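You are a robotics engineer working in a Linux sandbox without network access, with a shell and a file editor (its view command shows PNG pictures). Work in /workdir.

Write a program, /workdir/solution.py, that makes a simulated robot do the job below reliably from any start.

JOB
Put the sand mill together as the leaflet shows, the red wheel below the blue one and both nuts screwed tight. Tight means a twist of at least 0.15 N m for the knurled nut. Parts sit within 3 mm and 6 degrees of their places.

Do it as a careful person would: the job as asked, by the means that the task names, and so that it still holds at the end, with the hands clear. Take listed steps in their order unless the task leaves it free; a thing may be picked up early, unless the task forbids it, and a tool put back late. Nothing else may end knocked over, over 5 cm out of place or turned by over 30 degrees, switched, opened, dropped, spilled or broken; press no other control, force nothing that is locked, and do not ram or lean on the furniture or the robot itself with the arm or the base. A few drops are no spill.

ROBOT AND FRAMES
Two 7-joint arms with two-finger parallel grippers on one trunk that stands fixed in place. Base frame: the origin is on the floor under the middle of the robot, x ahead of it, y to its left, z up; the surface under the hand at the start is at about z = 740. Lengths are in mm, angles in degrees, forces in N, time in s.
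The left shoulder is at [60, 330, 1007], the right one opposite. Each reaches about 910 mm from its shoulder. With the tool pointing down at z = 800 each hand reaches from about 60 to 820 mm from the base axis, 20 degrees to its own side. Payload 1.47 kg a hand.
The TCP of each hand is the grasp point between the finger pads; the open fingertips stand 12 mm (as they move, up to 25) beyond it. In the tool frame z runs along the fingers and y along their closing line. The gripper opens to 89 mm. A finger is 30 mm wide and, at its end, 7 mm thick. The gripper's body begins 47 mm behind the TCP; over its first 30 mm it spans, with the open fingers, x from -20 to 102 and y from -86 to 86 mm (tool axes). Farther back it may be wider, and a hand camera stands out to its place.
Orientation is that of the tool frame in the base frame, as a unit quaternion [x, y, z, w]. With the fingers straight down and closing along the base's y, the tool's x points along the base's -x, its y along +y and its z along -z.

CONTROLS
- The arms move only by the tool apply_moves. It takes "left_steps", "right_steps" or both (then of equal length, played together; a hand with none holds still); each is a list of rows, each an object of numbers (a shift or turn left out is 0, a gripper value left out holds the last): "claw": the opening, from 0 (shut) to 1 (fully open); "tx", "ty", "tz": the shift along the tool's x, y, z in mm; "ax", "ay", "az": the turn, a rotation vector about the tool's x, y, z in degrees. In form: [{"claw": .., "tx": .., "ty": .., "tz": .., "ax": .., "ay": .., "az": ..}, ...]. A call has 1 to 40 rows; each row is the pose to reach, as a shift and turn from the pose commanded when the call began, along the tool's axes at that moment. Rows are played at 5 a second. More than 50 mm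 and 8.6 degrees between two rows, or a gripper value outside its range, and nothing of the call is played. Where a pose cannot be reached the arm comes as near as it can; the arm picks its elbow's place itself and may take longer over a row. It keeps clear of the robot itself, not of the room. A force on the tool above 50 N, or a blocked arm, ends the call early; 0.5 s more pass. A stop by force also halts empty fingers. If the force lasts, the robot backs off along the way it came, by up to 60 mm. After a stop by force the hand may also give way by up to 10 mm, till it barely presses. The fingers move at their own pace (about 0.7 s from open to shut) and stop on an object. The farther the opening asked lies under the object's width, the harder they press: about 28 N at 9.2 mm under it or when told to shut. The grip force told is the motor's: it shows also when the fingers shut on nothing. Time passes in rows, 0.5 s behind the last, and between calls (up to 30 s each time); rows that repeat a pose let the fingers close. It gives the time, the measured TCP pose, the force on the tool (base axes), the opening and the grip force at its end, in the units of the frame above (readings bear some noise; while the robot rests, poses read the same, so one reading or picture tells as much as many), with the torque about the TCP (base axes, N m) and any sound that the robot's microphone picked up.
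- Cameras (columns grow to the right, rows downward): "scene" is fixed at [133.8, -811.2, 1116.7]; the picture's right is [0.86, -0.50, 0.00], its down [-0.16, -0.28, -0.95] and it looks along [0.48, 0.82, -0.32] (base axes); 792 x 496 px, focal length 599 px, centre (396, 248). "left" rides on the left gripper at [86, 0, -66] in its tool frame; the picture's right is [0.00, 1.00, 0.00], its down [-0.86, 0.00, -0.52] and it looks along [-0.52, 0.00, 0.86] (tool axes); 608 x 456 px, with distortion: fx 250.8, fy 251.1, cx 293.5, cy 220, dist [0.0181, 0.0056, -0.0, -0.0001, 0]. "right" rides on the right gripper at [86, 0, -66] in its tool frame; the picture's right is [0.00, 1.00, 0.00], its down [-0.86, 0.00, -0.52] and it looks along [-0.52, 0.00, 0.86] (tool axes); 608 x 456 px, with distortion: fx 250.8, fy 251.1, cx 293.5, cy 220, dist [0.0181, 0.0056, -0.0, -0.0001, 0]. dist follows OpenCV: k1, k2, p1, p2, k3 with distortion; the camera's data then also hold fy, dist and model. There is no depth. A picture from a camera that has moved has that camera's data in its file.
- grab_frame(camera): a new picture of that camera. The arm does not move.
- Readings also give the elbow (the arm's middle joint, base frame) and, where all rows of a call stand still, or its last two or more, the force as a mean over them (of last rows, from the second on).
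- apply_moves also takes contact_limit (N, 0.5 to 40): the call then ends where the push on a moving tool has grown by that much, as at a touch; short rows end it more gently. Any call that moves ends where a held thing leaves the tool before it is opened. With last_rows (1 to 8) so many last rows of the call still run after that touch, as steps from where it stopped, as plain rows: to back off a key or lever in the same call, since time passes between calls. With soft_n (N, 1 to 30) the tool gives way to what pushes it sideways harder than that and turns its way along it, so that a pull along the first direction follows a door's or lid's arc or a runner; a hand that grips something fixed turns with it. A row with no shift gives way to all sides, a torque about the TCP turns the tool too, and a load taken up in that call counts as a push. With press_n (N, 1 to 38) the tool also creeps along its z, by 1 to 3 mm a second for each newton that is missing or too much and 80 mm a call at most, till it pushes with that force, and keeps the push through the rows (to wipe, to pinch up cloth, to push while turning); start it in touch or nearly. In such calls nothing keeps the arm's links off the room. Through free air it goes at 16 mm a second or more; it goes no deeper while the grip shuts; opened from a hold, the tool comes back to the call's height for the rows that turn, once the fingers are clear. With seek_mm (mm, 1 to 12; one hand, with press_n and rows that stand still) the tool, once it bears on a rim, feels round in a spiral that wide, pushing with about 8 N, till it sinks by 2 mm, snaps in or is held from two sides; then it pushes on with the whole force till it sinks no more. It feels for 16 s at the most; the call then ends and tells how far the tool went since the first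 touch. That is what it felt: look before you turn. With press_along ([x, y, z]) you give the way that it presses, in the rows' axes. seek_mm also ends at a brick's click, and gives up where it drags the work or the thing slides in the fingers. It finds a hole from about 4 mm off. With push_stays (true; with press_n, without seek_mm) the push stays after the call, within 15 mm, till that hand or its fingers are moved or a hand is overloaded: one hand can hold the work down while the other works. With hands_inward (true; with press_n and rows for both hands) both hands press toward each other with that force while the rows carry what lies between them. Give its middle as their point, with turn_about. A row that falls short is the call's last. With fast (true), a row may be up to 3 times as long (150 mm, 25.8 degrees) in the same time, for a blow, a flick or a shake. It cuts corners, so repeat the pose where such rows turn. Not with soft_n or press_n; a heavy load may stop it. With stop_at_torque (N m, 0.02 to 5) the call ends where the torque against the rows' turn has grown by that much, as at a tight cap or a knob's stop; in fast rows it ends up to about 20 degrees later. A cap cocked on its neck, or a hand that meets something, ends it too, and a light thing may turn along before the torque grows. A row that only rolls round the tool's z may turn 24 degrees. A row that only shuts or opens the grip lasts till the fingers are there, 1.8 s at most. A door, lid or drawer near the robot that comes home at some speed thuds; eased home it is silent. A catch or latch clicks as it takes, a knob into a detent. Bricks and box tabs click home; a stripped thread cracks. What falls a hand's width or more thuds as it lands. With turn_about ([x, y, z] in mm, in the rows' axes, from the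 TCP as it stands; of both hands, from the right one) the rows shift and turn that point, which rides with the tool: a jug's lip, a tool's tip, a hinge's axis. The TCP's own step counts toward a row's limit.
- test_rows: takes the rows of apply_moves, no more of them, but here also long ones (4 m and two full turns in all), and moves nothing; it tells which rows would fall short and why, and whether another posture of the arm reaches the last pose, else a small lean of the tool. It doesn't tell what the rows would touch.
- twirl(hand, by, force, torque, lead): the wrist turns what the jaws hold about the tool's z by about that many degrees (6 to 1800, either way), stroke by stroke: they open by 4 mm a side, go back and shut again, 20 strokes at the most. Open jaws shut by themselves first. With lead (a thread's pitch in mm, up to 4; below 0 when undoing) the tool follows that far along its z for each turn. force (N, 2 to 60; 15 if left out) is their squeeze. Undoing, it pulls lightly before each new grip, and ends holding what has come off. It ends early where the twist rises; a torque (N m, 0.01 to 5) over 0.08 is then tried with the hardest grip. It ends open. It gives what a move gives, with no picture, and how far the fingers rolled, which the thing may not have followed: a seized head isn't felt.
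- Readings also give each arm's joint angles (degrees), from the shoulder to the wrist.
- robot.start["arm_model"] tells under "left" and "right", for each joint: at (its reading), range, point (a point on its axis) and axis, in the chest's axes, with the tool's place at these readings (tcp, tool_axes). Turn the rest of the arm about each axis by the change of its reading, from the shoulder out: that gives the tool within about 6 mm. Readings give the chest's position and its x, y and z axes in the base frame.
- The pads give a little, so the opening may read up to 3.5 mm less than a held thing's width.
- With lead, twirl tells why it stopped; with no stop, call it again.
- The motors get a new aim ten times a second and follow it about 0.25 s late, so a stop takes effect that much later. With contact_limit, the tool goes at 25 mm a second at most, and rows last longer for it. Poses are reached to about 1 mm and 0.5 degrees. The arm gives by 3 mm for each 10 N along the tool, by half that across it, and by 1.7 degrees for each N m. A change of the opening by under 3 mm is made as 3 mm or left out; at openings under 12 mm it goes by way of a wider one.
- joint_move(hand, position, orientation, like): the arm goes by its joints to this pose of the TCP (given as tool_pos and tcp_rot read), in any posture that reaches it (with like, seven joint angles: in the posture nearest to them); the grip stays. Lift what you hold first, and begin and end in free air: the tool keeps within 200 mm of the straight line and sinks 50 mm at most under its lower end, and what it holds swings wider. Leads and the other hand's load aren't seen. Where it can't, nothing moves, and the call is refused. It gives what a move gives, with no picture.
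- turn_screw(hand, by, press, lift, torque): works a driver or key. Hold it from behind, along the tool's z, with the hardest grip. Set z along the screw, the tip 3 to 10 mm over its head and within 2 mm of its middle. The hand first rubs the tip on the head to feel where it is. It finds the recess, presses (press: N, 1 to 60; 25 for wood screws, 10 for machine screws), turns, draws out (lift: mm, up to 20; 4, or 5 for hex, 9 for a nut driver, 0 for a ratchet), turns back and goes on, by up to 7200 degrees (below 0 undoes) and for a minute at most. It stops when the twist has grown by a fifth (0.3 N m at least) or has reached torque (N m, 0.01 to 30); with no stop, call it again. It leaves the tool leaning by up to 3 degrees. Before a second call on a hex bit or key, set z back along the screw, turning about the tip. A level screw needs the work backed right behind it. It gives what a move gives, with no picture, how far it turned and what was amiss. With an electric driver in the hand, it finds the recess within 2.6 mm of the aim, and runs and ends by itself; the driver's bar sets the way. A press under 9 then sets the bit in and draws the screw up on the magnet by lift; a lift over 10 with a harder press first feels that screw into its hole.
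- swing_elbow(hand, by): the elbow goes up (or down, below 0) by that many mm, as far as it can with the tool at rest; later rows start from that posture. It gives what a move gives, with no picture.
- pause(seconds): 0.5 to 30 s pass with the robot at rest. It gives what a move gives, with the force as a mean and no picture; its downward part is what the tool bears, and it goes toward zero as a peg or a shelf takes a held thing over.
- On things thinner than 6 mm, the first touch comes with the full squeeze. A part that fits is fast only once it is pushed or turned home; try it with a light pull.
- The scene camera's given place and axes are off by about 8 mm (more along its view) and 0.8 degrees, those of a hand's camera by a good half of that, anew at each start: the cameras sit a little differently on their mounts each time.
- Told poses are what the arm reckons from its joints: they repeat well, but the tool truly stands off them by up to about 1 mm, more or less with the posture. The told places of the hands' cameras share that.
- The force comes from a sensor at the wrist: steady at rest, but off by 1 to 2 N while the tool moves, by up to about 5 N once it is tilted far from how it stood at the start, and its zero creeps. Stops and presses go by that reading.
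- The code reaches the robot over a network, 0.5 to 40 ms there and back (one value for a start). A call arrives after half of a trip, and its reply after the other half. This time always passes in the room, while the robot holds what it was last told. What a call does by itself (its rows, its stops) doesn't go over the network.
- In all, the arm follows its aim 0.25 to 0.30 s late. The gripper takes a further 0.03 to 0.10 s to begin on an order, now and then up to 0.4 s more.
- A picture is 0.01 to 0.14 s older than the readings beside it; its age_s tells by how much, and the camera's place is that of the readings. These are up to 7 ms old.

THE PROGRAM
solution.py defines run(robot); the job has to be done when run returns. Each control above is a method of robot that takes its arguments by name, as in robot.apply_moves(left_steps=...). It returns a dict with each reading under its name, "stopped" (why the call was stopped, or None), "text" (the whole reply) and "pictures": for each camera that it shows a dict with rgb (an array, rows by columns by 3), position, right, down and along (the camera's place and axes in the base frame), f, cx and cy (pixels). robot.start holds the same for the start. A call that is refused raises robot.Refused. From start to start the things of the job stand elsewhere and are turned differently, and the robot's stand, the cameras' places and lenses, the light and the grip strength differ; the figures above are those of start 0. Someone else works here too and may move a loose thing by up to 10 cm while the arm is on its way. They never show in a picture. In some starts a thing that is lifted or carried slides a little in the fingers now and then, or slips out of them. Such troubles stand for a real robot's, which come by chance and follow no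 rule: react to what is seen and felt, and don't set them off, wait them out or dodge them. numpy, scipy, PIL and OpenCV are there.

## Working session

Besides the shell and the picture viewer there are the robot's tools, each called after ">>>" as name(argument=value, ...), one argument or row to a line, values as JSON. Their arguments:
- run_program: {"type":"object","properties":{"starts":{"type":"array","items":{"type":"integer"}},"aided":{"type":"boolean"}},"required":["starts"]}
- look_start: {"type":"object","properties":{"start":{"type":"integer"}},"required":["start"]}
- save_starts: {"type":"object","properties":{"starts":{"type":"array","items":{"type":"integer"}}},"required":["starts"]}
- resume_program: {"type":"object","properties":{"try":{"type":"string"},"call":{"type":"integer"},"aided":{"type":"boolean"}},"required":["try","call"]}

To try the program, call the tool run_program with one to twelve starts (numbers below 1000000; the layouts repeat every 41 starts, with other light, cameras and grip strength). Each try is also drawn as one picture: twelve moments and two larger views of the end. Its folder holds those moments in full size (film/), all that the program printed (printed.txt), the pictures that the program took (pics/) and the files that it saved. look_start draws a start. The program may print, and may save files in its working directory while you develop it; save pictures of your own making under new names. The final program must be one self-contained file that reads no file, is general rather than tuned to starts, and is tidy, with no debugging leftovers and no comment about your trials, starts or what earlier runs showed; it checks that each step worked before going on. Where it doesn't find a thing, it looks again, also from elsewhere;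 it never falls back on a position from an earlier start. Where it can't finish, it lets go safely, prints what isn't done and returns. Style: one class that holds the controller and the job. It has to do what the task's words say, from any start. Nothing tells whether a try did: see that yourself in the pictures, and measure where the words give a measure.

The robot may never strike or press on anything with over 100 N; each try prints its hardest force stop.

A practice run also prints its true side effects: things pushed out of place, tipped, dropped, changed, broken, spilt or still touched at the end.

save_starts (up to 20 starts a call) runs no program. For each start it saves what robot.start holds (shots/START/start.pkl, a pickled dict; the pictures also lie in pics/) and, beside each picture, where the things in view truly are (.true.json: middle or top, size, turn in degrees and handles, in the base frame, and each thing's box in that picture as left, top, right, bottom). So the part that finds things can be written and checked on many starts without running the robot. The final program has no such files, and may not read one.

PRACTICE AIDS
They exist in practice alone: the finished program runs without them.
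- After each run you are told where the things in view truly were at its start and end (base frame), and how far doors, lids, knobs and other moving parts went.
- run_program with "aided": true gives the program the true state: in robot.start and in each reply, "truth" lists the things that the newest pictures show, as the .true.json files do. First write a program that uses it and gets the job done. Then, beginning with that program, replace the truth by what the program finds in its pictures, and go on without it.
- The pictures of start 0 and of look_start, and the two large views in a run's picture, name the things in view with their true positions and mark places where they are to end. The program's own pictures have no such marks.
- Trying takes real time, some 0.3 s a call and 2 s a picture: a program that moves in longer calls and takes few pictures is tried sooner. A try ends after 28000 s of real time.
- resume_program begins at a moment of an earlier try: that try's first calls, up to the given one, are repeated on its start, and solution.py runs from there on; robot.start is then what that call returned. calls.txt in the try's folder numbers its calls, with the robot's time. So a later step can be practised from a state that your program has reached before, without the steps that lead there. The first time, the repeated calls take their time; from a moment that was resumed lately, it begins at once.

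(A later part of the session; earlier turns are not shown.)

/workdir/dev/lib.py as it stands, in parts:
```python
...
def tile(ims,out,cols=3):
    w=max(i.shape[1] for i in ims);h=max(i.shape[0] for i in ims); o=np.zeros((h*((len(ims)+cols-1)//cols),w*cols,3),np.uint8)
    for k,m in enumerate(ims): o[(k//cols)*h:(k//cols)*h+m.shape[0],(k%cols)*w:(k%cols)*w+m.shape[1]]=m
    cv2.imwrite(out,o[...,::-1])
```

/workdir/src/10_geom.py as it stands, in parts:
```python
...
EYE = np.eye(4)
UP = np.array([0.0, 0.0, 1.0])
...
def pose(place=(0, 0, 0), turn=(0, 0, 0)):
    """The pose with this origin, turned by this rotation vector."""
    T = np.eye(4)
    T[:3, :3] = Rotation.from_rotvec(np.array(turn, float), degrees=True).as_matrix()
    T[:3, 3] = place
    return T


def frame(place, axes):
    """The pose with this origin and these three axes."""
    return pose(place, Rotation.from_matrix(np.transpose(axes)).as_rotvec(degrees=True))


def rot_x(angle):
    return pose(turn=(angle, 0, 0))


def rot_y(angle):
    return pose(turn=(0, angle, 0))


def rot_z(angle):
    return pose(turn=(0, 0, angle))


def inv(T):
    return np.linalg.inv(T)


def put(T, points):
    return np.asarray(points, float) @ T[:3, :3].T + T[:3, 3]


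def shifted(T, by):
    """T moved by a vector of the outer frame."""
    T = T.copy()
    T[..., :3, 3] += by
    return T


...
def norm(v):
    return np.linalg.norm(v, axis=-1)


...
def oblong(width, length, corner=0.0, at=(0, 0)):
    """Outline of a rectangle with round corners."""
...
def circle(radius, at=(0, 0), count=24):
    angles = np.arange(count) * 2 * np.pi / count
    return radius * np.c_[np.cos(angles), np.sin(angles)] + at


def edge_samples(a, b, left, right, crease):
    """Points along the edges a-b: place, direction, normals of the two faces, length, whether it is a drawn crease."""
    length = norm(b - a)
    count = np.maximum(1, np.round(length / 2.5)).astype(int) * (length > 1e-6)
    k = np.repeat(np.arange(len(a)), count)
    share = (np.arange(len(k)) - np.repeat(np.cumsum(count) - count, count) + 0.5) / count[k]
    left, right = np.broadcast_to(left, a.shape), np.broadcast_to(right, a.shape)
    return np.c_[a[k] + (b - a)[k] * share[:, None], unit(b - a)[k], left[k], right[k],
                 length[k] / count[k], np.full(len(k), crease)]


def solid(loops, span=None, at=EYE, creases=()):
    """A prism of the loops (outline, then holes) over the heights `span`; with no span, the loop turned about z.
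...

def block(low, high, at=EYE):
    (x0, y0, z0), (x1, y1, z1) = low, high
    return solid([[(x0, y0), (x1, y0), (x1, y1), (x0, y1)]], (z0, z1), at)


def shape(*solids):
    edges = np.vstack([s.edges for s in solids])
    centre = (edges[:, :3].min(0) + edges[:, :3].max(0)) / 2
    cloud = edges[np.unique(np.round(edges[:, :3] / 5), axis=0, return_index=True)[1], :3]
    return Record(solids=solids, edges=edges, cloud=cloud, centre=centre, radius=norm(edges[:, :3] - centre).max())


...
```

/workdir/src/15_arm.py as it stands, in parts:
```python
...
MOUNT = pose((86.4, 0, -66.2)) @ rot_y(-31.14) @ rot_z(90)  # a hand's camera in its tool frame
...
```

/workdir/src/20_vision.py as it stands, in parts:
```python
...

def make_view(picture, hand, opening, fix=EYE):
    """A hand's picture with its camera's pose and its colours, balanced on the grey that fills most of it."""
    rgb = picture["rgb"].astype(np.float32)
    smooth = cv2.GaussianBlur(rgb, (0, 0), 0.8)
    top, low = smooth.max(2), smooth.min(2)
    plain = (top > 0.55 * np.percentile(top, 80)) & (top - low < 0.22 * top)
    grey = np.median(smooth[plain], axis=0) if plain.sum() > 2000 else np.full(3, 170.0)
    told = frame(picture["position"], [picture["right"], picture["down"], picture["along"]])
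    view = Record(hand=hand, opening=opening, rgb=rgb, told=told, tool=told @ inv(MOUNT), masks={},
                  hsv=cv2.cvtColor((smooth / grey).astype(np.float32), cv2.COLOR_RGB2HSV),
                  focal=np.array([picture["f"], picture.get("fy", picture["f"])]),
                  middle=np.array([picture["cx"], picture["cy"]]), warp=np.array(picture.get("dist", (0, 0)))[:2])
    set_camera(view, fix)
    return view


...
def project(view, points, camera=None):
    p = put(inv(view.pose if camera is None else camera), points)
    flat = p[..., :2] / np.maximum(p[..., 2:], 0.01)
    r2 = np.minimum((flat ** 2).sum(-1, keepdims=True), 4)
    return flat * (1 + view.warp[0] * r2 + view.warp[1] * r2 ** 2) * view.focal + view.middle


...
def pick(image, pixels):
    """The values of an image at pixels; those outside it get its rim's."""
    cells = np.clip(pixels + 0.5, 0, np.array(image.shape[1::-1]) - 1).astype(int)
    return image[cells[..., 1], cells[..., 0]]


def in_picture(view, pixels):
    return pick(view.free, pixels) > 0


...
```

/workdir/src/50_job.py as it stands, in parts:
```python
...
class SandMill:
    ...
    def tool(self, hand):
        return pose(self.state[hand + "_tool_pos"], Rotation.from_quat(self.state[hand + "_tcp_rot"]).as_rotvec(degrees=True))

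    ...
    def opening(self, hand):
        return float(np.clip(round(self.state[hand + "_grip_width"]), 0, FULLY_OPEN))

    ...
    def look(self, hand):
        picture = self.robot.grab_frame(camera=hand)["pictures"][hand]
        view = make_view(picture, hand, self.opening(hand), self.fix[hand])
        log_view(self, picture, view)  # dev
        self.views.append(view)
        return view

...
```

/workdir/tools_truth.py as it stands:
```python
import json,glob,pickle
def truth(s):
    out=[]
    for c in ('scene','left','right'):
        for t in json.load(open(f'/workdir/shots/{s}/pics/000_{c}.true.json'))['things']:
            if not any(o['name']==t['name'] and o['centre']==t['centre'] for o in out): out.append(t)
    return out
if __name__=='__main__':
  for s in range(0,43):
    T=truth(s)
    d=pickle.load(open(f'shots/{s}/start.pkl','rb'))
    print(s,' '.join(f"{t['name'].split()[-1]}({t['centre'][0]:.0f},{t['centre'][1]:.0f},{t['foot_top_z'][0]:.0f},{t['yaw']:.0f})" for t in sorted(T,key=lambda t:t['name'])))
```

>>> run_program(
  starts=[0,1,2,3,8,9,22,24,25,34,35,36],
)

```text
start 0: the program ran to its end; ended at 52 s after 26 calls; force stops 0; side effects: none; picture: runs/012_start0/film.png
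truly, at the start (base frame, mm): mill base middle [633.0, 14.0, 751.0], turned 100.0 degrees; catch tub middle [426.0, -205.0, 755.0], turned 44.0 degrees; mill side middle [642.0, 265.0, 847.0], turned -90.0 degrees; mill side middle [642.0, 195.0, 847.0], turned -90.0 degrees; paddle wheel middle [419.0, 118.0, 768.0], turned 110.0 degrees; paddle wheel middle [410.0, -47.0, 768.0], turned -1.0 degrees; mill bridge middle [568.0, -206.0, 763.0], turned -86.0 degrees; mill funnel middle [609.0, -341.0, 777.0], turned -64.0 degrees; mill sieve middle [468.0, -296.0, 750.0], turned -69.0 degrees; knurled nut middle [760.0, -19.0, 746.0], turned 10.0 degrees; knurled nut middle [449.0, -418.0, 746.0], turned 125.0 degrees
truly, at the end (base frame, mm): mill base middle [633.0, 14.0, 751.0], turned 100.0 degrees; catch tub middle [426.0, -205.0, 755.0], turned 44.0 degrees; mill side middle [642.0, 265.0, 847.0], turned -90.0 degrees; mill side middle [642.0, 195.0, 847.0], turned -90.0 degrees; paddle wheel middle [419.0, 118.0, 768.0], turned 110.0 degrees; paddle wheel middle [410.0, -47.0, 768.0], turned -1.0 degrees; mill bridge middle [568.0, -206.0, 763.0], turned -86.0 degrees; mill funnel middle [609.0, -341.0, 777.0], turned -64.0 degrees; mill sieve middle [468.0, -296.0, 750.0], turned -69.0 degrees; knurled nut middle [760.0, -19.0, 746.0], turned 10.0 degrees; knurled nut middle [449.0, -418.0, 746.0], turned 125.0 degrees
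t 52.2 cpu 1 pics 10

start 1: the program ran to its end; ended at 50 s after 26 calls; force stops 0; side effects: none; picture: runs/012_start1/film.png
truly, at the start (base frame, mm): mill base middle [583.0, 4.0, 751.0], turned -178.0 degrees; catch tub middle [567.0, -400.0, 755.0], turned -67.0 degrees; mill side middle [692.0, 315.0, 847.0], turned -90.0 degrees; mill side middle [692.0, 245.0, 847.0], turned -90.0 degrees; paddle wheel middle [430.0, 313.0, 768.0], turned 94.0 degrees; paddle wheel middle [594.0, 393.0, 768.0], turned 75.0 degrees; mill bridge middle [613.0, -150.0, 763.0], turned -89.0 degrees; mill funnel middle [671.0, -326.0, 759.0], turned -10.0 degrees; mill sieve middle [481.0, -191.0, 750.0], turned 38.0 degrees; knurled nut middle [692.0, 122.0, 746.0], turned -178.0 degrees; knurled nut middle [757.0, 8.0, 746.0], turned 97.0 degrees
truly, at the end (base frame, mm): mill base middle [583.0, 4.0, 751.0], turned -178.0 degrees; catch tub middle [567.0, -400.0, 755.0], turned -67.0 degrees; mill side middle [692.0, 315.0, 847.0], turned -90.0 degrees; mill side middle [692.0, 245.0, 847.0], turned -90.0 degrees; paddle wheel middle [430.0, 313.0, 768.0], turned 94.0 degrees; paddle wheel middle [594.0, 393.0, 768.0], turned 75.0 degrees; mill bridge middle [613.0, -150.0, 763.0], turned -89.0 degrees; mill funnel middle [671.0, -326.0, 759.0], turned -10.0 degrees; mill sieve middle [481.0, -191.0, 750.0], turned 38.0 degrees; knurled nut middle [692.0, 122.0, 746.0], turned -178.0 degrees; knurled nut middle [757.0, 8.0, 746.0], turned 97.0 degrees
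t 50.4 cpu 1 pics 10

start 2: the program ran to its end; ended at 55 s after 26 calls; force stops 0; side effects: none; picture: runs/012_start2/film.png
truly, at the start (base frame, mm): mill base middle [719.0, 15.0, 751.0], turned -85.0 degrees; catch tub middle [507.0, -330.0, 755.0], turned 2.0 degrees; mill side middle [692.0, 265.0, 847.0], turned -90.0 degrees; mill side middle [692.0, 195.0, 847.0], turned -90.0 degrees; paddle wheel middle [499.0, 327.0, 768.0], turned -38.0 degrees; paddle wheel middle [561.0, 100.0, 768.0], turned -99.0 degrees; mill bridge middle [622.0, -247.0, 763.0], turned -86.0 degrees; mill funnel middle [759.0, -222.0, 771.0], turned 83.0 degrees; mill sieve middle [751.0, -375.0, 750.0], turned 143.0 degrees; knurled nut middle [548.0, -30.0, 746.0], turned -152.0 degrees; knurled nut middle [469.0, -75.0, 746.0], turned 152.0 degrees
truly, at the end (base frame, mm): mill base middle [719.0, 15.0, 751.0], turned -85.0 degrees; catch tub middle [507.0, -330.0, 755.0], turned 2.0 degrees; mill side middle [692.0, 265.0, 847.0], turned -90.0 degrees; mill side middle [692.0, 195.0, 847.0], turned -90.0 degrees; paddle wheel middle [499.0, 327.0, 768.0], turned -38.0 degrees; paddle wheel middle [561.0, 100.0, 768.0], turned -99.0 degrees; mill bridge middle [622.0, -247.0, 763.0], turned -86.0 degrees; mill funnel middle [759.0, -222.0, 771.0], turned 83.0 degrees; mill sieve middle [751.0, -375.0, 750.0], turned 143.0 degrees; knurled nut middle [548.0, -30.0, 746.0], turned -152.0 degrees; knurled nut middle [469.0, -75.0, 746.0], turned 152.0 degrees
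t 55.2 cpu 1 pics 10

start 3: the program ran to its end; ended at 50 s after 26 calls; force stops 0; side effects: none; picture: runs/012_start3/film.png
truly, at the start (base frame, mm): mill base middle [631.0, 122.0, 751.0], turned 3.0 degrees; catch tub middle [497.0, -95.0, 755.0], turned -52.0 degrees; mill side middle [692.0, 365.0, 847.0], turned -90.0 degrees; mill side middle [692.0, 295.0, 847.0], turned -90.0 degrees; paddle wheel middle [463.0, 107.0, 768.0], turned -176.0 degrees; paddle wheel middle [690.0, 452.0, 768.0], turned -95.0 degrees; mill bridge middle [626.0, -139.0, 763.0], turned -84.0 degrees; mill funnel middle [746.0, -94.0, 771.0], turned -43.0 degrees; mill sieve middle [691.0, -259.0, 750.0], turned 57.0 degrees; knurled nut middle [577.0, -6.0, 746.0], turned -153.0 degrees; knurled nut middle [792.0, 27.0, 746.0], turned -151.0 degrees
truly, at the end (base frame, mm): mill base middle [631.0, 122.0, 751.0], turned 3.0 degrees; catch tub middle [497.0, -95.0, 755.0], turned -52.0 degrees; mill side middle [692.0, 365.0, 847.0], turned -90.0 degrees; mill side middle [692.0, 295.0, 847.0], turned -90.0 degrees; paddle wheel middle [463.0, 107.0, 768.0], turned -176.0 degrees; paddle wheel middle [690.0, 452.0, 768.0], turned -95.0 degrees; mill bridge middle [626.0, -139.0, 763.0], turned -84.0 degrees; mill funnel middle [746.0, -94.0, 771.0], turned -43.0 degrees; mill sieve middle [691.0, -259.0, 750.0], turned 57.0 degrees; knurled nut middle [577.0, -6.0, 746.0], turned -153.0 degrees; knurled nut middle [792.0, 27.0, 746.0], turned -151.0 degrees
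t 50.4 cpu 1 pics 10

start 8: the program ran to its end; ended at 54 s after 26 calls; force stops 0; side effects: none; picture: runs/012_start8/film.png
truly, at the start (base frame, mm): mill base middle [572.0, 65.0, 751.0], turned -169.0 degrees; catch tub middle [445.0, -178.0, 755.0], turned 110.0 degrees; mill side middle [642.0, 265.0, 847.0], turned -90.0 degrees; mill side middle [642.0, 195.0, 847.0], turned -90.0 degrees; paddle wheel middle [401.0, 8.0, 768.0], turned 48.0 degrees; paddle wheel middle [406.0, 330.0, 772.0], turned 70.0 degrees; mill bridge middle [564.0, -245.0, 763.0], turned -90.0 degrees; mill funnel middle [789.0, -294.0, 771.0], turned -89.0 degrees; mill sieve middle [557.0, -101.0, 750.0], turned -22.0 degrees; knurled nut middle [416.0, -372.0, 746.0], turned -109.0 degrees; knurled nut middle [659.0, -401.0, 746.0], turned 160.0 degrees
truly, at the end (base frame, mm): mill base middle [572.0, 65.0, 751.0], turned -169.0 degrees; catch tub middle [445.0, -178.0, 755.0], turned 110.0 degrees; mill side middle [642.0, 265.0, 847.0], turned -90.0 degrees; mill side middle [642.0, 195.0, 847.0], turned -90.0 degrees; paddle wheel middle [401.0, 8.0, 768.0], turned 48.0 degrees; paddle wheel middle [406.0, 330.0, 772.0], turned 70.0 degrees; mill bridge middle [564.0, -245.0, 763.0], turned -90.0 degrees; mill funnel middle [789.0, -294.0, 771.0], turned -89.0 degrees; mill sieve middle [557.0, -101.0, 750.0], turned -22.0 degrees; knurled nut middle [416.0, -372.0, 746.0], turned -109.0 degrees; knurled nut middle [659.0, -401.0, 746.0], turned 160.0 degrees
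t 53.8 cpu 1 pics 10

start 9: the program ran to its end; ended at 51 s after 26 calls; force stops 0; side effects: none; picture: runs/012_start9/film.png
truly, at the start (base frame, mm): mill base middle [520.0, 140.0, 751.0], turned 96.0 degrees; catch tub middle [665.0, 117.0, 755.0], turned -158.0 degrees; mill side middle [642.0, 365.0, 847.0], turned -90.0 degrees; mill side middle [642.0, 295.0, 847.0], turned -90.0 degrees; paddle wheel middle [439.0, 340.0, 779.0], turned -90.0 degrees; paddle wheel middle [511.0, 340.0, 779.0], turned -90.0 degrees; mill bridge middle [575.0, -137.0, 762.0], turned -83.0 degrees; mill funnel middle [496.0, -338.0, 771.0], turned -3.0 degrees; mill sieve middle [487.0, -253.0, 750.0], turned -64.0 degrees; knurled nut middle [694.0, -75.0, 746.0], turned 86.0 degrees; knurled nut middle [476.0, -29.0, 746.0], turned -31.0 degrees
truly, at the end (base frame, mm): mill base middle [520.0, 140.0, 751.0], turned 96.0 degrees; catch tub middle [665.0, 117.0, 755.0], turned -158.0 degrees; mill side middle [642.0, 365.0, 847.0], turned -90.0 degrees; mill side middle [642.0, 295.0, 847.0], turned -90.0 degrees; paddle wheel middle [439.0, 340.0, 779.0], turned -90.0 degrees; paddle wheel middle [511.0, 340.0, 779.0], turned -90.0 degrees; mill bridge middle [575.0, -137.0, 762.0], turned -83.0 degrees; mill funnel middle [496.0, -338.0, 771.0], turned -3.0 degrees; mill sieve middle [487.0, -253.0, 750.0], turned -64.0 degrees; knurled nut middle [694.0, -75.0, 746.0], turned 86.0 degrees; knurled nut middle [476.0, -29.0, 746.0], turned -31.0 degrees
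t 51.5 cpu 1 pics 10

start 22: the program ran to its end; ended at 51 s after 26 calls; force stops 0; side effects: none; picture: runs/012_start22/film.png
truly, at the start (base frame, mm): mill base middle [679.0, -29.0, 751.0], turned -25.0 degrees; catch tub middle [755.0, -256.0, 755.0], turned -136.0 degrees; mill side middle [692.0, 215.0, 847.0], turned -90.0 degrees; mill side middle [692.0, 145.0, 847.0], turned -90.0 degrees; paddle wheel middle [452.0, 2.0, 768.0], turned -34.0 degrees; paddle wheel middle [497.0, 194.0, 774.0], turned 171.0 degrees; mill bridge middle [620.0, -260.0, 763.0], turned -87.0 degrees; mill funnel middle [626.0, -443.0, 771.0], turned -103.0 degrees; mill sieve middle [515.0, -202.0, 750.0], turned -61.0 degrees; knurled nut middle [684.0, -270.0, 746.0], turned -35.0 degrees; knurled nut middle [738.0, -167.0, 746.0], turned -110.0 degrees
truly, at the end (base frame, mm): mill base middle [679.0, -29.0, 751.0], turned -25.0 degrees; catch tub middle [755.0, -256.0, 755.0], turned -136.0 degrees; mill side middle [692.0, 215.0, 847.0], turned -90.0 degrees; mill side middle [692.0, 145.0, 847.0], turned -90.0 degrees; paddle wheel middle [452.0, 2.0, 768.0], turned -34.0 degrees; paddle wheel middle [497.0, 194.0, 774.0], turned 171.0 degrees; mill bridge middle [620.0, -260.0, 763.0], turned -87.0 degrees; mill funnel middle [626.0, -443.0, 771.0], turned -103.0 degrees; mill sieve middle [515.0, -202.0, 750.0], turned -61.0 degrees; knurled nut middle [684.0, -270.0, 746.0], turned -35.0 degrees; knurled nut middle [738.0, -167.0, 746.0], turned -110.0 degrees
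t 51.2 cpu 1 pics 10

start 24: the program ran to its end; ended at 49 s after 26 calls; force stops 0; side effects: none; picture: runs/012_start24/film.png
truly, at the start (base frame, mm): mill base middle [576.0, -13.0, 751.0], turned -5.0 degrees; catch tub middle [590.0, -352.0, 755.0], turned -177.0 degrees; mill side middle [542.0, 215.0, 847.0], turned -90.0 degrees; mill side middle [542.0, 145.0, 847.0], turned -90.0 degrees; paddle wheel middle [389.0, -105.0, 768.0], turned -82.0 degrees; paddle wheel middle [345.0, 91.0, 768.0], turned -156.0 degrees; mill bridge middle [473.0, -258.0, 763.0], turned -91.0 degrees; mill funnel middle [575.0, -259.0, 771.0], turned -161.0 degrees; mill sieve middle [332.0, -351.0, 750.0], turned 23.0 degrees; knurled nut middle [422.0, -8.0, 746.0], turned -128.0 degrees; knurled nut middle [342.0, -465.0, 746.0], turned -3.0 degrees
truly, at the end (base frame, mm): mill base middle [576.0, -13.0, 751.0], turned -5.0 degrees; catch tub middle [590.0, -352.0, 755.0], turned -177.0 degrees; mill side middle [542.0, 215.0, 847.0], turned -90.0 degrees; mill side middle [542.0, 145.0, 847.0], turned -90.0 degrees; paddle wheel middle [389.0, -105.0, 768.0], turned -82.0 degrees; paddle wheel middle [345.0, 91.0, 768.0], turned -156.0 degrees; mill bridge middle [473.0, -258.0, 763.0], turned -91.0 degrees; mill funnel middle [575.0, -259.0, 771.0], turned -161.0 degrees; mill sieve middle [332.0, -351.0, 750.0], turned 23.0 degrees; knurled nut middle [422.0, -8.0, 746.0], turned -128.0 degrees; knurled nut middle [342.0, -465.0, 746.0], turned -3.0 degrees
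t 48.5 cpu 1 pics 10

start 25: the program ran to its end; ended at 47 s after 26 calls; force stops 0; side effects: none; picture: runs/012_start25/film.png
truly, at the start (base frame, mm): mill base middle [569.0, -58.0, 751.0], turned 180.0 degrees; catch tub middle [686.0, -361.0, 755.0], turned 90.0 degrees; mill side middle [592.0, 165.0, 847.0], turned -90.0 degrees; mill side middle [592.0, 95.0, 847.0], turned -90.0 degrees; paddle wheel middle [341.0, 26.0, 768.0], turned 91.0 degrees; paddle wheel middle [642.0, 248.0, 768.0], turned 71.0 degrees; mill bridge middle [526.0, -303.0, 763.0], turned -91.0 degrees; mill funnel middle [612.0, -489.0, 771.0], turned -95.0 degrees; mill sieve middle [422.0, -378.0, 750.0], turned 11.0 degrees; knurled nut middle [613.0, -340.0, 746.0], turned -105.0 degrees; knurled nut middle [702.0, -44.0, 746.0], turned -179.0 degrees
truly, at the end (base frame, mm): mill base middle [569.0, -58.0, 751.0], turned 180.0 degrees; catch tub middle [686.0, -361.0, 755.0], turned 90.0 degrees; mill side middle [592.0, 165.0, 847.0], turned -90.0 degrees; mill side middle [592.0, 95.0, 847.0], turned -90.0 degrees; paddle wheel middle [341.0, 26.0, 768.0], turned 91.0 degrees; paddle wheel middle [642.0, 248.0, 768.0], turned 71.0 degrees; mill bridge middle [526.0, -303.0, 763.0], turned -91.0 degrees; mill funnel middle [612.0, -489.0, 771.0], turned -95.0 degrees; mill sieve middle [422.0, -378.0, 750.0], turned 11.0 degrees; knurled nut middle [613.0, -340.0, 746.0], turned -105.0 degrees; knurled nut middle [702.0, -44.0, 746.0], turned -179.0 degrees
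t 46.7 cpu 1 pics 10

start 34: the program ran to its end; ended at 49 s after 26 calls; force stops 0; side effects: none; picture: runs/012_start34/film.png
truly, at the start (base frame, mm): mill base middle [563.0, 32.0, 751.0], turned 100.0 degrees; catch tub middle [742.0, -50.0, 755.0], turned 118.0 degrees; mill side middle [692.0, 265.0, 847.0], turned -90.0 degrees; mill side middle [692.0, 195.0, 847.0], turned -90.0 degrees; paddle wheel middle [695.0, 353.0, 768.0], turned -43.0 degrees; paddle wheel middle [802.0, 282.0, 768.0], turned -85.0 degrees; mill bridge middle [623.0, -218.0, 763.0], turned -85.0 degrees; mill funnel middle [654.0, -401.0, 759.0], turned 79.0 degrees; mill sieve middle [485.0, -401.0, 750.0], turned -106.0 degrees; knurled nut middle [733.0, -204.0, 746.0], turned -112.0 degrees; knurled nut middle [451.0, -143.0, 746.0], turned 27.0 degrees
truly, at the end (base frame, mm): mill base middle [563.0, 32.0, 751.0], turned 100.0 degrees; catch tub middle [742.0, -50.0, 755.0], turned 118.0 degrees; mill side middle [692.0, 265.0, 847.0], turned -90.0 degrees; mill side middle [692.0, 195.0, 847.0], turned -90.0 degrees; paddle wheel middle [695.0, 353.0, 768.0], turned -43.0 degrees; paddle wheel middle [802.0, 282.0, 768.0], turned -85.0 degrees; mill bridge middle [623.0, -218.0, 763.0], turned -85.0 degrees; mill funnel middle [654.0, -401.0, 759.0], turned 79.0 degrees; mill sieve middle [485.0, -401.0, 750.0], turned -106.0 degrees; knurled nut middle [733.0, -204.0, 746.0], turned -112.0 degrees; knurled nut middle [451.0, -143.0, 746.0], turned 27.0 degrees
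t 48.5 cpu 1 pics 10

start 35: the program ran to its end; ended at 50 s after 26 calls; force stops 0; side effects: none; picture: runs/012_start35/film.png
truly, at the start (base frame, mm): mill base middle [571.0, -1.0, 751.0], turned 79.0 degrees; catch tub middle [368.0, -35.0, 755.0], turned -74.0 degrees; mill side middle [592.0, 215.0, 847.0], turned -90.0 degrees; mill side middle [592.0, 145.0, 847.0], turned -90.0 degrees; paddle wheel middle [370.0, 110.0, 771.0], turned -117.0 degrees; paddle wheel middle [537.0, 293.0, 768.0], turned -169.0 degrees; mill bridge middle [514.0, -251.0, 763.0], turned -90.0 degrees; mill funnel middle [659.0, -229.0, 771.0], turned -85.0 degrees; mill sieve middle [630.0, -420.0, 750.0], turned -102.0 degrees; knurled nut middle [554.0, -128.0, 746.0], turned -70.0 degrees; knurled nut middle [438.0, -212.0, 746.0], turned 81.0 degrees
truly, at the end (base frame, mm): mill base middle [571.0, -1.0, 751.0], turned 79.0 degrees; catch tub middle [368.0, -35.0, 755.0], turned -74.0 degrees; mill side middle [592.0, 215.0, 847.0], turned -90.0 degrees; mill side middle [592.0, 145.0, 847.0], turned -90.0 degrees; paddle wheel middle [370.0, 110.0, 771.0], turned -117.0 degrees; paddle wheel middle [537.0, 293.0, 768.0], turned -169.0 degrees; mill bridge middle [514.0, -251.0, 763.0], turned -90.0 degrees; mill funnel middle [659.0, -229.0, 771.0], turned -85.0 degrees; mill sieve middle [630.0, -420.0, 750.0], turned -102.0 degrees; knurled nut middle [554.0, -128.0, 746.0], turned -70.0 degrees; knurled nut middle [438.0, -212.0, 746.0], turned 81.0 degrees
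t 50.5 cpu 1 pics 10

start 36: the program ran to its end; ended at 51 s after 26 calls; force stops 0; side effects: none; picture: runs/012_start36/film.png
truly, at the start (base frame, mm): mill base middle [637.0, -63.0, 751.0], turned -4.0 degrees; catch tub middle [783.0, -402.0, 755.0], turned 41.0 degrees; mill side middle [642.0, 215.0, 847.0], turned -90.0 degrees; mill side middle [642.0, 145.0, 847.0], turned -90.0 degrees; paddle wheel middle [515.0, 110.0, 768.0], turned -8.0 degrees; paddle wheel middle [420.0, -14.0, 768.0], turned -46.0 degrees; mill bridge middle [570.0, -298.0, 763.0], turned -81.0 degrees; mill funnel middle [679.0, -240.0, 771.0], turned 12.0 degrees; mill sieve middle [403.0, -250.0, 750.0], turned 104.0 degrees; knurled nut middle [853.0, -250.0, 746.0], turned 68.0 degrees; knurled nut middle [629.0, -480.0, 746.0], turned 85.0 degrees
truly, at the end (base frame, mm): mill base middle [637.0, -63.0, 751.0], turned -4.0 degrees; catch tub middle [783.0, -402.0, 755.0], turned 41.0 degrees; mill side middle [642.0, 215.0, 847.0], turned -90.0 degrees; mill side middle [642.0, 145.0, 847.0], turned -90.0 degrees; paddle wheel middle [515.0, 110.0, 768.0], turned -8.0 degrees; paddle wheel middle [420.0, -14.0, 768.0], turned -46.0 degrees; mill bridge middle [570.0, -298.0, 763.0], turned -81.0 degrees; mill funnel middle [679.0, -240.0, 771.0], turned 12.0 degrees; mill sieve middle [403.0, -250.0, 750.0], turned 104.0 degrees; knurled nut middle [853.0, -250.0, 746.0], turned 68.0 degrees; knurled nut middle [629.0, -480.0, 746.0], turned 85.0 degrees
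t 51.1 cpu 1 pics 10
```

```bash
cd /workdir; cat runs/012_start0/log.txt | cut -c1-230 | head -16; ls runs/012_start0/pics | grep png | tr '\n' ' '; cat >> dev/lib.py <<'E'

def load(run):
    d=pickle.load(open(f'/workdir/runs/{run}/dev.pkl','rb')); V=[]
    files=sorted(f for f in glob.glob(f'/workdir/runs/{run}/pics/*.png') if not os.path.basename(f).startswith('000'))
    bycall={int(os.path.basename(f).split('_')[0]):f for f in files}
    d['files']=[bycall.get(p['call']) for p in d['pics']] if all(p['call'] in bycall for p in d['pics']) else files[-len(d['pics']):]
    def view(i,fix=None):
        p=d['pics'][i]; v=make_view(dict(p['meta'],rgb=cv2.imread(d['files'][i])[...,::-1]),p['hand'],p['opening'],p['fix'] if fix is None else fix); v.n=i; return v
    d['view']=view
    return d
E
cat > dev/t.py <<'E'
from lib import *
d=load('012_start0'); ims=[]
for i in (0,1,2,3,4,6,7,8,9):
    v=d['view'](i); im=v.rgb.astype(np.uint8).copy(); cs=cv2.findContours(v.free,cv2.RETR_LIST,cv2.CHAIN_APPROX_NONE)[0]; cv2.drawContours(im,cs,-1,(255,0,255),1); ims.append(im)
tile(ims,'/workdir/v/a.jpg',3)
E
python dev/t.py
```

```text
  #1 1.0s cpu0 apply_moves l n2  pos[436.8, 152.3, 1100.1] q[40, -12, -13, 108, -3, 84, -152] F[0.1, -0.4, -0.2] M[0.06, 0.01, -0.01] w88.8/0.1  miss[-0.1  0.   0.1][ 0.   -0.   -0.11]
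  #2 6.5s cpu0 joint_move l n0  pos[299.6, 499.8, 1090.1] q[-37, -36, 1, 128, 1, 87, 94] F[0.0, -0.4, 0.0] M[0.07, 0.0, 0.0] w88.8/0.0  miss[-0.4 -0.2  0.1][0.05 0.1  0.1 ]
  #3 7.7s cpu0 apply_moves r n3  pos[563.2, -322.5, 1100.5] q[113, -34, -85, 87, -34, 95, -155] F[0.0, -0.3, -0.2] M[0.04, -0.01, 0.01] w88.8/0.1  miss[0.3 0.1 0.5][-0.   -0.11 -0.  ]
  #4 13.3s cpu0 joint_move r n0  pos[299.7, -500.4, 1089.9] q[-35, -36, 0, 128, 0, 87, 95] F[0.0, 0.1, 0.3] M[-0.02, 0.01, 0.0] w88.8/0.0  miss[-0.3 -0.4 -0.1][ 0.15 -0.06 -0.2 ]
  #5 15.1s cpu0 joint_move l n0  pos[400.6, 399.9, 1069.8] q[-13, -25, 1, 124, 0, 81, 148] F[-0.1, -0.3, 0.2] M[0.04, -0.01, 0.0] w88.8/0.1  miss[ 0.6 -0.1 -0.2][ 0.17  0.32 -0.15]
  #6 look left v0 view-aim [1.08 0.21 0.5 ] [ 0.2   0.21 -0.12]
  #7 17.0s cpu0 joint_move l n0  pos[540.4, 400.1, 1070.5] q[-7, 1, -1, 98, 0, 80, 102] F[-0.1, -1.3, 1.2] M[0.2, -0.01, 0.0] w88.8/0.1  miss[0.4 0.1 0.5][ 0.23  0.12 -0.05]
  #8 look left v1 view-aim [0.91 0.7  1.04] [ 0.29  0.1  -0.09]
  #9 19.0s cpu0 joint_move l n0  pos[619.7, 219.6, 1069.9] q[11, 19, 0, 75, 0, 86, 151] F[-0.2, 0.1, 0.2] M[-0.02, -0.02, 0.01] w88.8/0.0  miss[-0.3 -0.4 -0.1][-0.   -0.    0.01]
  #10 look left v2 view-aim [0.22 0.32 0.59] [ 0.03 -0.02  0.01]
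  #11 25.4s cpu1 joint_move l n0  pos[589.9, 110.0, 1070.4] q[19, 20, 5, 74, -2, 86, -136] F[0.1, -0.1, 0.4] M[0.02, 0.02, 0.0] w88.8/0.1  miss[-0.1  0.   0.4][-0.09 -0.13  0.15]
  #12 look left v3 view-aim [0.19 0.41 0.94] [ 0.   -0.17  0.18]
  #13 27.2s cpu1 joint_move l n0  pos[419.9, 130.5, 1069.9] q[29, -13, 0, 114, 0, 79, -151] F[-0.1, 0.0, 0.3] M[0.02, 0.0, 0.0] w88.8/0.1  miss[-0.1  0.5 -0.1][ 0.23  0.   -0.11]
  #14 look left v4 view-aim [0.59 0.89 0.79] [ 0.26  0.01 -0.14]
  #15 32.8s cpu1 joint_move l n0  pos[299.6, 499.8, 1090.0] q[-36, -36, 0, 128, 0, 87, 94] F[0.0, 0.0, 0.1] M[0.01, -0.01, -0.01] w88.8/0.0  miss[-0.4 -0.2  0. ][-0.15 -0.06  0.31]
  #16 34.7s cpu1 joint_move r n0  pos[400.3, -399.7, 1069.8] q[-13, -26, 1, 124, 1, 81, 148] F[-0.1, 0.0, 0.2] M[0.0, -0.01, 0.01] w88.8/0.1  miss[ 0.3  0.3 -0.2][0.23 0.04 0.04]
000_left.png 000_right.png 000_scene.png 008_left.png 010_left.png 013_left.png 016_left.png 018_left.png 022_right.png 024_right.png 027_right.png 030_right.png 032_right.png 
```

View /workdir/v/a.jpg

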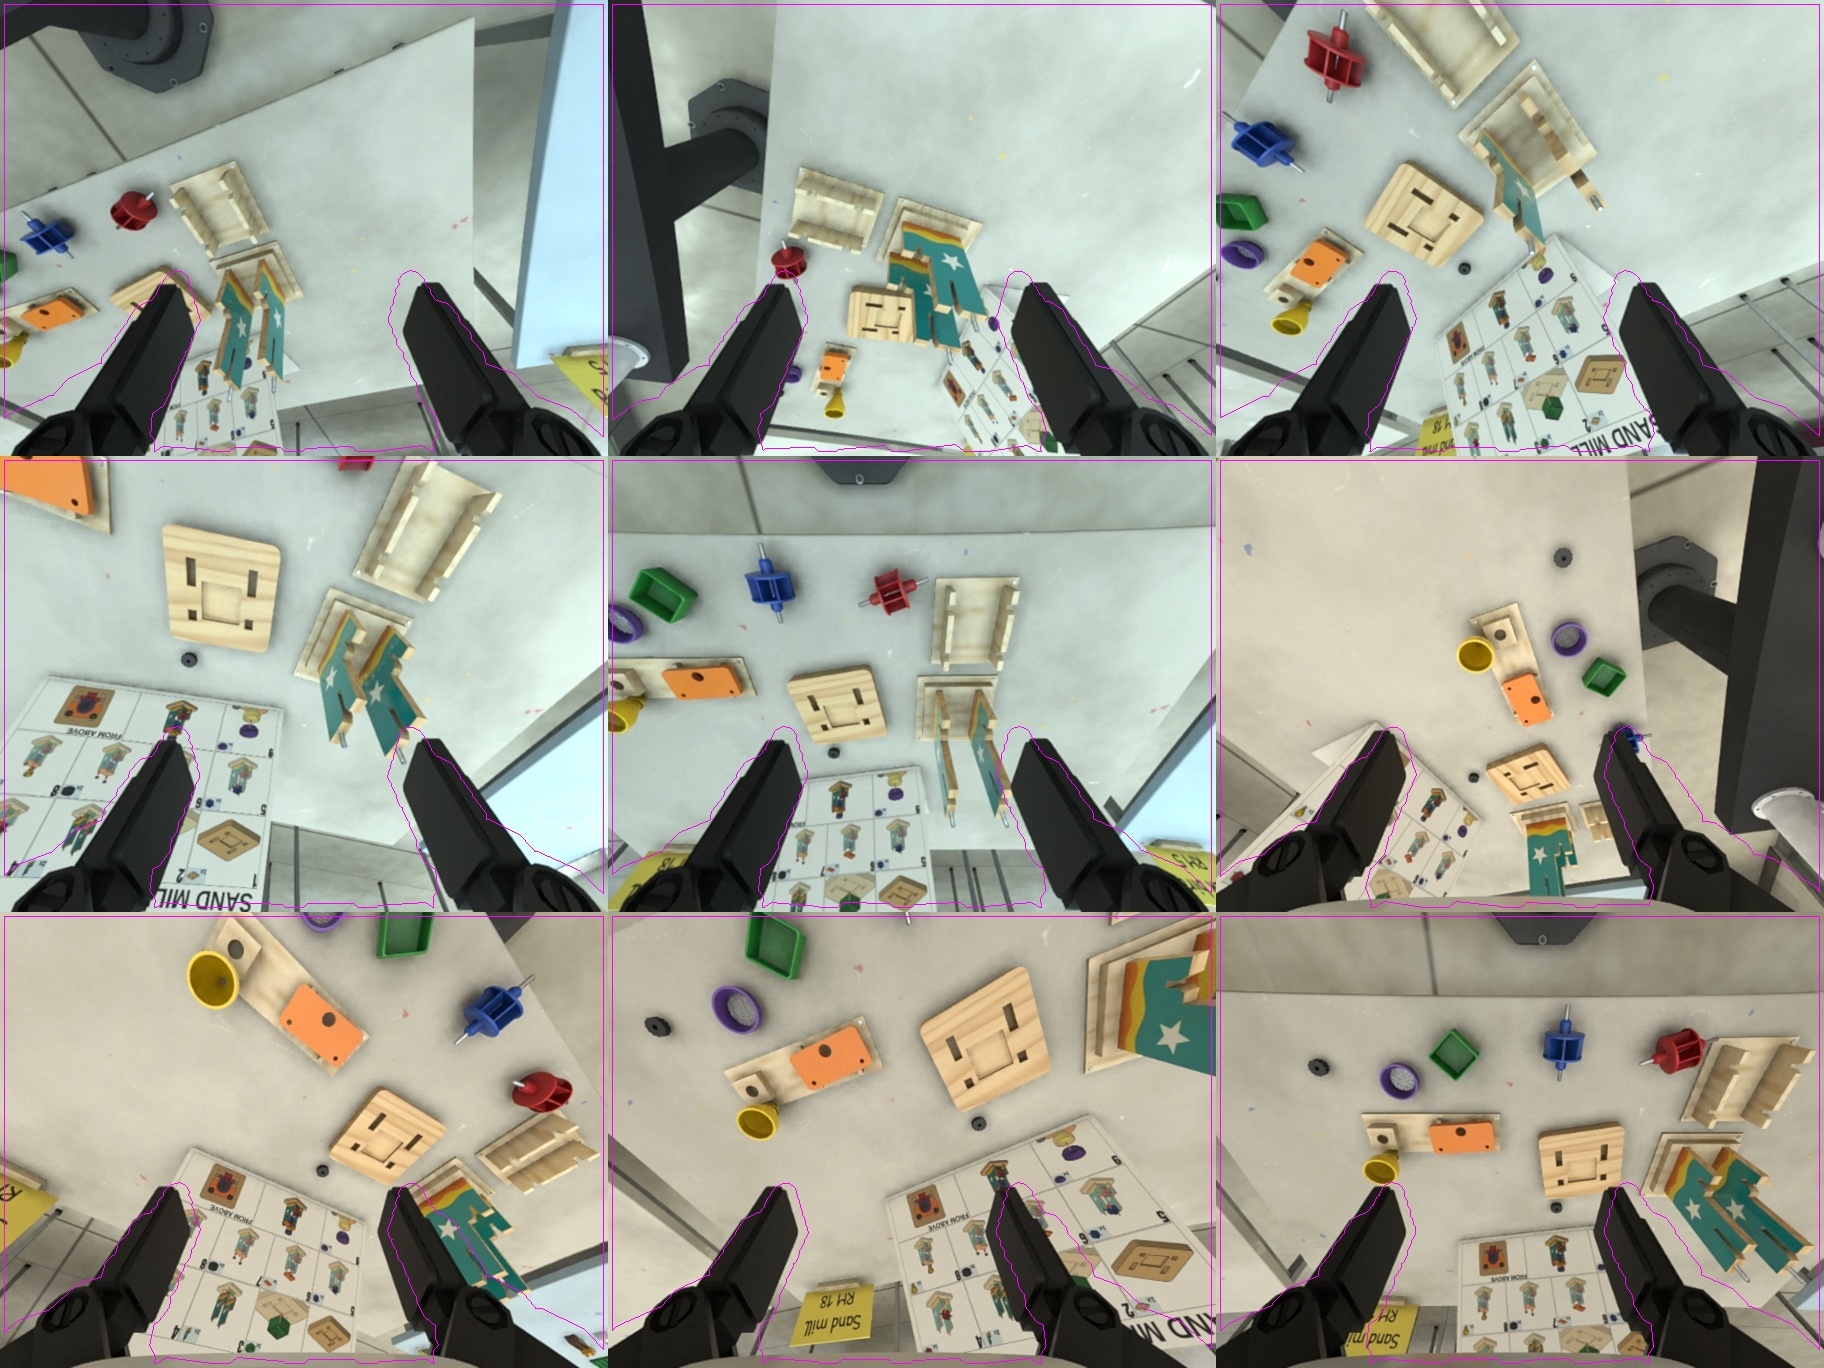

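```bash
cd /workdir && python - <<'E'
s=open('/workdir/src/10_geom.py').read()
s=s.replace('''    cloud = edges[np.unique(np.round(edges[:, :3] / 5), axis=0, return_index=True)[1], :3]
    return Record(solids=solids, edges=edges, cloud=cloud, centre=centre, radius=norm(edges[:, :3] - centre).max())
''','''    radius = norm(edges[:, :3] - centre).max()
    core = np.vstack([0.8 * s.edges[:, :3] + 0.2 * s.edges[:, :3].mean(0) for s in solids])
    return Record(solids=solids, edges=edges, centre=centre, radius=radius,
                  cloud=thinned(edges[:, :3], 6), core=thinned(core, radius / 4))
''')
s=s.replace('''def shape(*solids):''','''def thinned(points, spacing):
    return points[np.unique(np.round(points / spacing), axis=0, return_index=True)[1]]


def shape(*solids):''')
s=s.replace('''def edge_samples''','''def turned(*profile, at=EYE):
    """The solid that a line of points (radius, height), from the axis back to it, sweeps about z."""
    return solid([profile], at=at)


def edge_samples''') if False else s
s=s.replace('''def block(low''','''def turned(*profile, at=EYE):
    """The solid that a line of points (radius, height), from the axis back to it, sweeps about z."""
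    return solid([profile], at=at)


def block(low''')
open('/workdir/src/10_geom.py','w').write(s)

s=open('/workdir/src/20_vision.py').read()
s=s.replace('def make_view(picture, hand, opening, fix=EYE):','def make_view(picture, hand, place, opening, fix):')
s=s.replace('''    told = frame(picture["position"], [picture["right"], picture["down"], picture["along"]])
    view = Record(hand=hand, opening=opening, rgb=rgb, told=told, tool=told @ inv(MOUNT), masks={},
''','''    tool = frame(place, MOUNT[:3, :3] @ [picture["right"], picture["down"], picture["along"]])
    view = Record(hand=hand, opening=opening, rgb=rgb, tool=tool, told=tool @ MOUNT, masks={},
''')
open('/workdir/src/20_vision.py','w').write(s)
s=open('/workdir/src/50_job.py').read()
s=s.replace("make_view(picture, hand, self.opening(hand), self.fix[hand])","make_view(picture, hand, self.tool(hand)[:3, 3], self.opening(hand), self.fix[hand])")
open('/workdir/src/50_job.py','w').write(s)
s=open('/workdir/dev/lib.py').read()
s=s.replace("p['hand'],p['opening'],","p['hand'],p['tool'][:3,3],p['opening'],")
open('/workdir/dev/lib.py','w').write(s)
E
cat > src/30_parts.py <<'E'
# ---------------------------------------------------------------- the kit

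def side_solids(at=EYE):
    def slot(y, top, bottom):
        return [(y + 7.5, top), (y + 3.5, top - 8), (y + 3.5, bottom), (y - 3.5, bottom), (y - 3.5, top - 8), (y - 7.5, top)]

    def tenon(front, rear):
        return [(front, 0), (front, -13), (front + 2, -15), (rear - 2, -15), (rear, -13), (rear, 0)]

    outline = ([(-53.5, 0)] + tenon(-42, -26) + tenon(8, 44) + [(53.5, 0), (53.5, 165)] + slot(13.5, 165, 119)
               + [(-11.5, 165), (-11.5, 80)] + slot(-29.5, 80, 59) + [(-53.5, 80)])
    return (solid([outline], (-6, 6), at @ rot_z(90) @ rot_x(90), creases=(0, 1)),
            turned((0, 165), (3, 165), (3, 185), (2, 186), (0, 186), at=at @ pose((0, 37, 0))))


def make_kit():
    """For each kind of part: its shape, its colours and the ways in which it rests on the table."""
    def kind(colours, rests, turn, *solids):
        form = shape(*solids)
        rests = [shifted(rest, -put(rest, form.centre) * (1, 1, 0) - UP * put(rest, form.edges[:, :3])[:, 2].min()) for rest in rests]
        return Record(form=form, colours=colours, rests=rests, turn=turn)

    slots = [oblong(12.2, length, at=(x, y)) for x in (-41.5, 41.5) for y, length in ((25.5, 36.2), (-34.5, 16.2))]
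    holes = [circle(3.4, (-41.5, 19), 16), circle(3.4, (41.5, 19), 16), circle(9.2, (0, -15))]
    half = [(0, 52), (3, 52), (3, 34.5), (4.4, 34.5), (8, 31), (8, 16), (27.8, 16), (27.8, 13.5), (26, 13.5)]
    lobes = circle(12.6, count=24)
    painted = ("teal", "wood", "yellow", "orange")
    kit = {
        "base": kind(("wood",), [EYE], 360,
                     solid([oblong(150, 155, 12.5), oblong(55.4, 55.4, at=(0, -10.5))] + slots, (-22, 0), creases=(1,)),
                     block((-52, -50, -22), (52, 50, -16)), block((-29, -40, -22), (29, 19, -5))),
        "rack": kind(painted, [EYE], 360, *side_solids(rot_z(-90)), *side_solids(pose((0, 70, 0)) @ rot_z(-90))),
        "side": kind(painted, [rot_y(90), rot_y(-90)], 360, *side_solids()),
        "tub": kind(("green",), [EYE, rot_y(90), rot_y(180)], 360,
                    solid([oblong(54, 54, 5.5), oblong(49, 49, 3)], (0, 30), creases=(1,)), solid([oblong(52, 52, 4.5)], (0, 2.5))),
        "bridge": kind(("orange",), [EYE], 360, solid([oblong(110, 58, 7.3)] + holes, (0, 10), creases=(0, 1))),
        "nut": kind(("black",), [EYE, rot_y(90), rot_y(180)], 360, turned((0, 0), (7.2, 0), (7.2, 3), (12.6, 3), (12.6, 13), (0, 13))),
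        "funnel": kind(("yellow",), [EYE, rot_y(69), rot_y(180)], 360,
                       turned((0, 0), (7.1, 0), (8.6, 2), (8.6, 14), (13.8, 14), (13.8, 18), (10.6, 18), (27.4, 48), (27.4, 62),
                              (24.6, 62), (24.6, 49), (0, 14))),
        "sieve": kind(("purple",), [EYE, rot_y(180)], 360,
                      turned((0, 0), (22.8, 0), (24.4, 9), (29, 9), (29, 21), (26, 21), (21, 3), (0, 3)))}
    for colour in ("red", "blue"):
        kit[colour] = kind((colour,), [rot_y(90)], 180, turned(*half, *[(r, -z) for r, z in half[::-1]]))
    kit["rack"].rests = [pose((0, -35, 22))]
    return kit


def make_fixtures():
    """The rack, the wheels' cradle and the bridge's stand, in the frame of the rack."""
    return [shape(block((-74, -38, -22), (85, 110, -16)), block((-62, -22, -22), (58, 92, -0.5))),
            shape(block((-260, -16, -22), (-100, 104, -16)), block((-250, 0, -22), (-110, 8, 23)), block((-250, 82, -22), (-110, 90, 23))),
            shape(block((-112, -570, -22), (-32, -345, -16)), block((-94, -557, -22), (-50, -513, 0)),
                  block((-107, -440, -22), (-37, -430, -4.5)), block((-107, -370, -22), (-37, -360, -4.5)))]


E
cat > dev/t.py <<'E'
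from lib import *
from tools_truth import truth
kit=make_kit()
for n,k in kit.items(): print(n,len(k.form.edges),len(k.form.cloud),len(k.form.core),round(k.form.radius),[np.round(r[2,3],1) for r in k.rests])
names={'base':'base','tub':'tub','bridge':'bridge','nut':'nut','funnel':'funnel','sieve':'sieve','wheel':'wheel'}
from collections import defaultdict
D=defaultdict(list)
for s in (0,1,2,3,8,9,22,24,25,34,35,36):
    d=load(f'012_start{s}'); V=[d['view'](i) for i in range(10)]
    for t in truth(s):
        n=t['name'].split()[-1]; c=np.array(t['centre'])
        for v in V:
            if n=='base': pts=put(pose(c,(0,0,t['yaw'])),[(x,y,11) for x in (-60,60,0) for y in (-62,62)])
            elif n=='bridge': pts=put(pose(c,(0,0,t['yaw'])),[(x,0,5) for x in (-25,25,30)])
            elif n=='nut': pts=c+np.c_[circle(4,count=6),np.full(6,4)]
            elif n=='sieve': pts=c+np.c_[circle(27,count=12),np.full(12,8)]
            elif n=='side': pts=put(pose(c,(0,0,t['yaw'])),[(0,y,z) for y in (0,20,40) for z in (-30,30,50)])
            else: pts=c+np.c_[circle(10,count=6),np.full(6,5)]
            px=project(v,pts)
            if in_picture(v,px).all() and norm(c-v.pose[:3,3])<520:
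                h=pick(v.hsv,px); h=h[np.argsort(h[:,2] if n=='nut' else -h[:,1])[len(h)//3]]
                if n=='wheel': m='blue' if 150<h[0]<300 else 'red'
                else: m=n
                if m=='red': h[0]=(h[0]+180)%360+180
                D[m].append(np.r_[h,s])
    for v in V:
        px=project(v,np.array([(x,y,740) for x in range(450,750,40) for y in range(-500,500,40)])); h=pick(v.hsv,px[in_picture(v,px)]); D['table'].append(np.r_[np.median(h,0),s])
for n,a in D.items():
    a=np.array(a); print(n,len(a),*[np.percentile(a[:,k],[1,5,50,95,99]) for k in range(3)])
E
python dev/t.py
```

```text
base 1856 667 48 103 [np.float64(22.0)]
rack 2020 570 44 116 [np.float64(22.0)]
side 1010 279 23 109 [np.float64(6.0), np.float64(6.0)]
tub 1252 80 40 39 [np.float64(0.0), np.float64(27.0), np.float64(30.0)]
bridge 716 182 48 60 [np.float64(0.0)]
nut 912 58 114 14 [np.float64(0.0), np.float64(12.6), np.float64(13.0)]
funnel 3216 394 63 41 [np.float64(0.0), np.float64(8.3), np.float64(62.0)]
sieve 2112 257 106 31 [np.float64(0.0), np.float64(21.0)]
red 3888 392 54 52 [np.float64(27.8)]
blue 3888 392 54 52 [np.float64(27.8)]
base 60 [30.73 31.42 32.94 34.51 34.87] [0.27 0.27 0.31 0.34 0.35] [1.06 1.09 1.16 1.23 1.27]
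tub 45 [129.58 130.25 135.73 139.11 141.05] [0.32 0.33 0.39 0.51 0.66] [0.34 0.39 0.53 0.62 0.64]
side 115 [ 31.12  32.5  178.26 185.52 187.48] [0.13 0.17 0.42 0.6  0.65] [0.49 0.51 0.64 0.91 1.09]
red 48 [356.76 357.06 358.23 360.02 377.5 ] [0.52 0.71 0.8  0.9  0.91] [0.35 0.38 0.54 0.75 0.99]
blue 49 [222.74 223.25 224.79 227.63 231.72] [0.5  0.69 0.82 0.89 0.91] [0.32 0.35 0.48 0.68 0.76]
bridge 60 [21.41 22.15 23.4  24.57 25.39] [0.6  0.61 0.65 0.71 0.73] [1.2  1.22 1.26 1.34 1.36]
funnel 44 [44.64 45.08 46.43 49.77 50.48] [0.71 0.75 0.92 0.99 0.99] [0.53 0.55 0.65 1.11 1.25]
sieve 44 [240.18 252.83 257.8  260.31 263.01] [0.13 0.22 0.43 0.55 0.57] [0.42 0.49 0.73 0.91 0.95]
nut 87 [ 31.72 218.96 229.26 245.06 261.86] [0.02 0.05 0.09 0.11 0.12] [0.24 0.3  0.4  0.46 0.48]
table 120 [ 28.33  31.49  97.53 212.45 226.74] [0.01 0.01 0.02 0.05 0.08] [0.96 0.97 1.   1.06 1.07]
```

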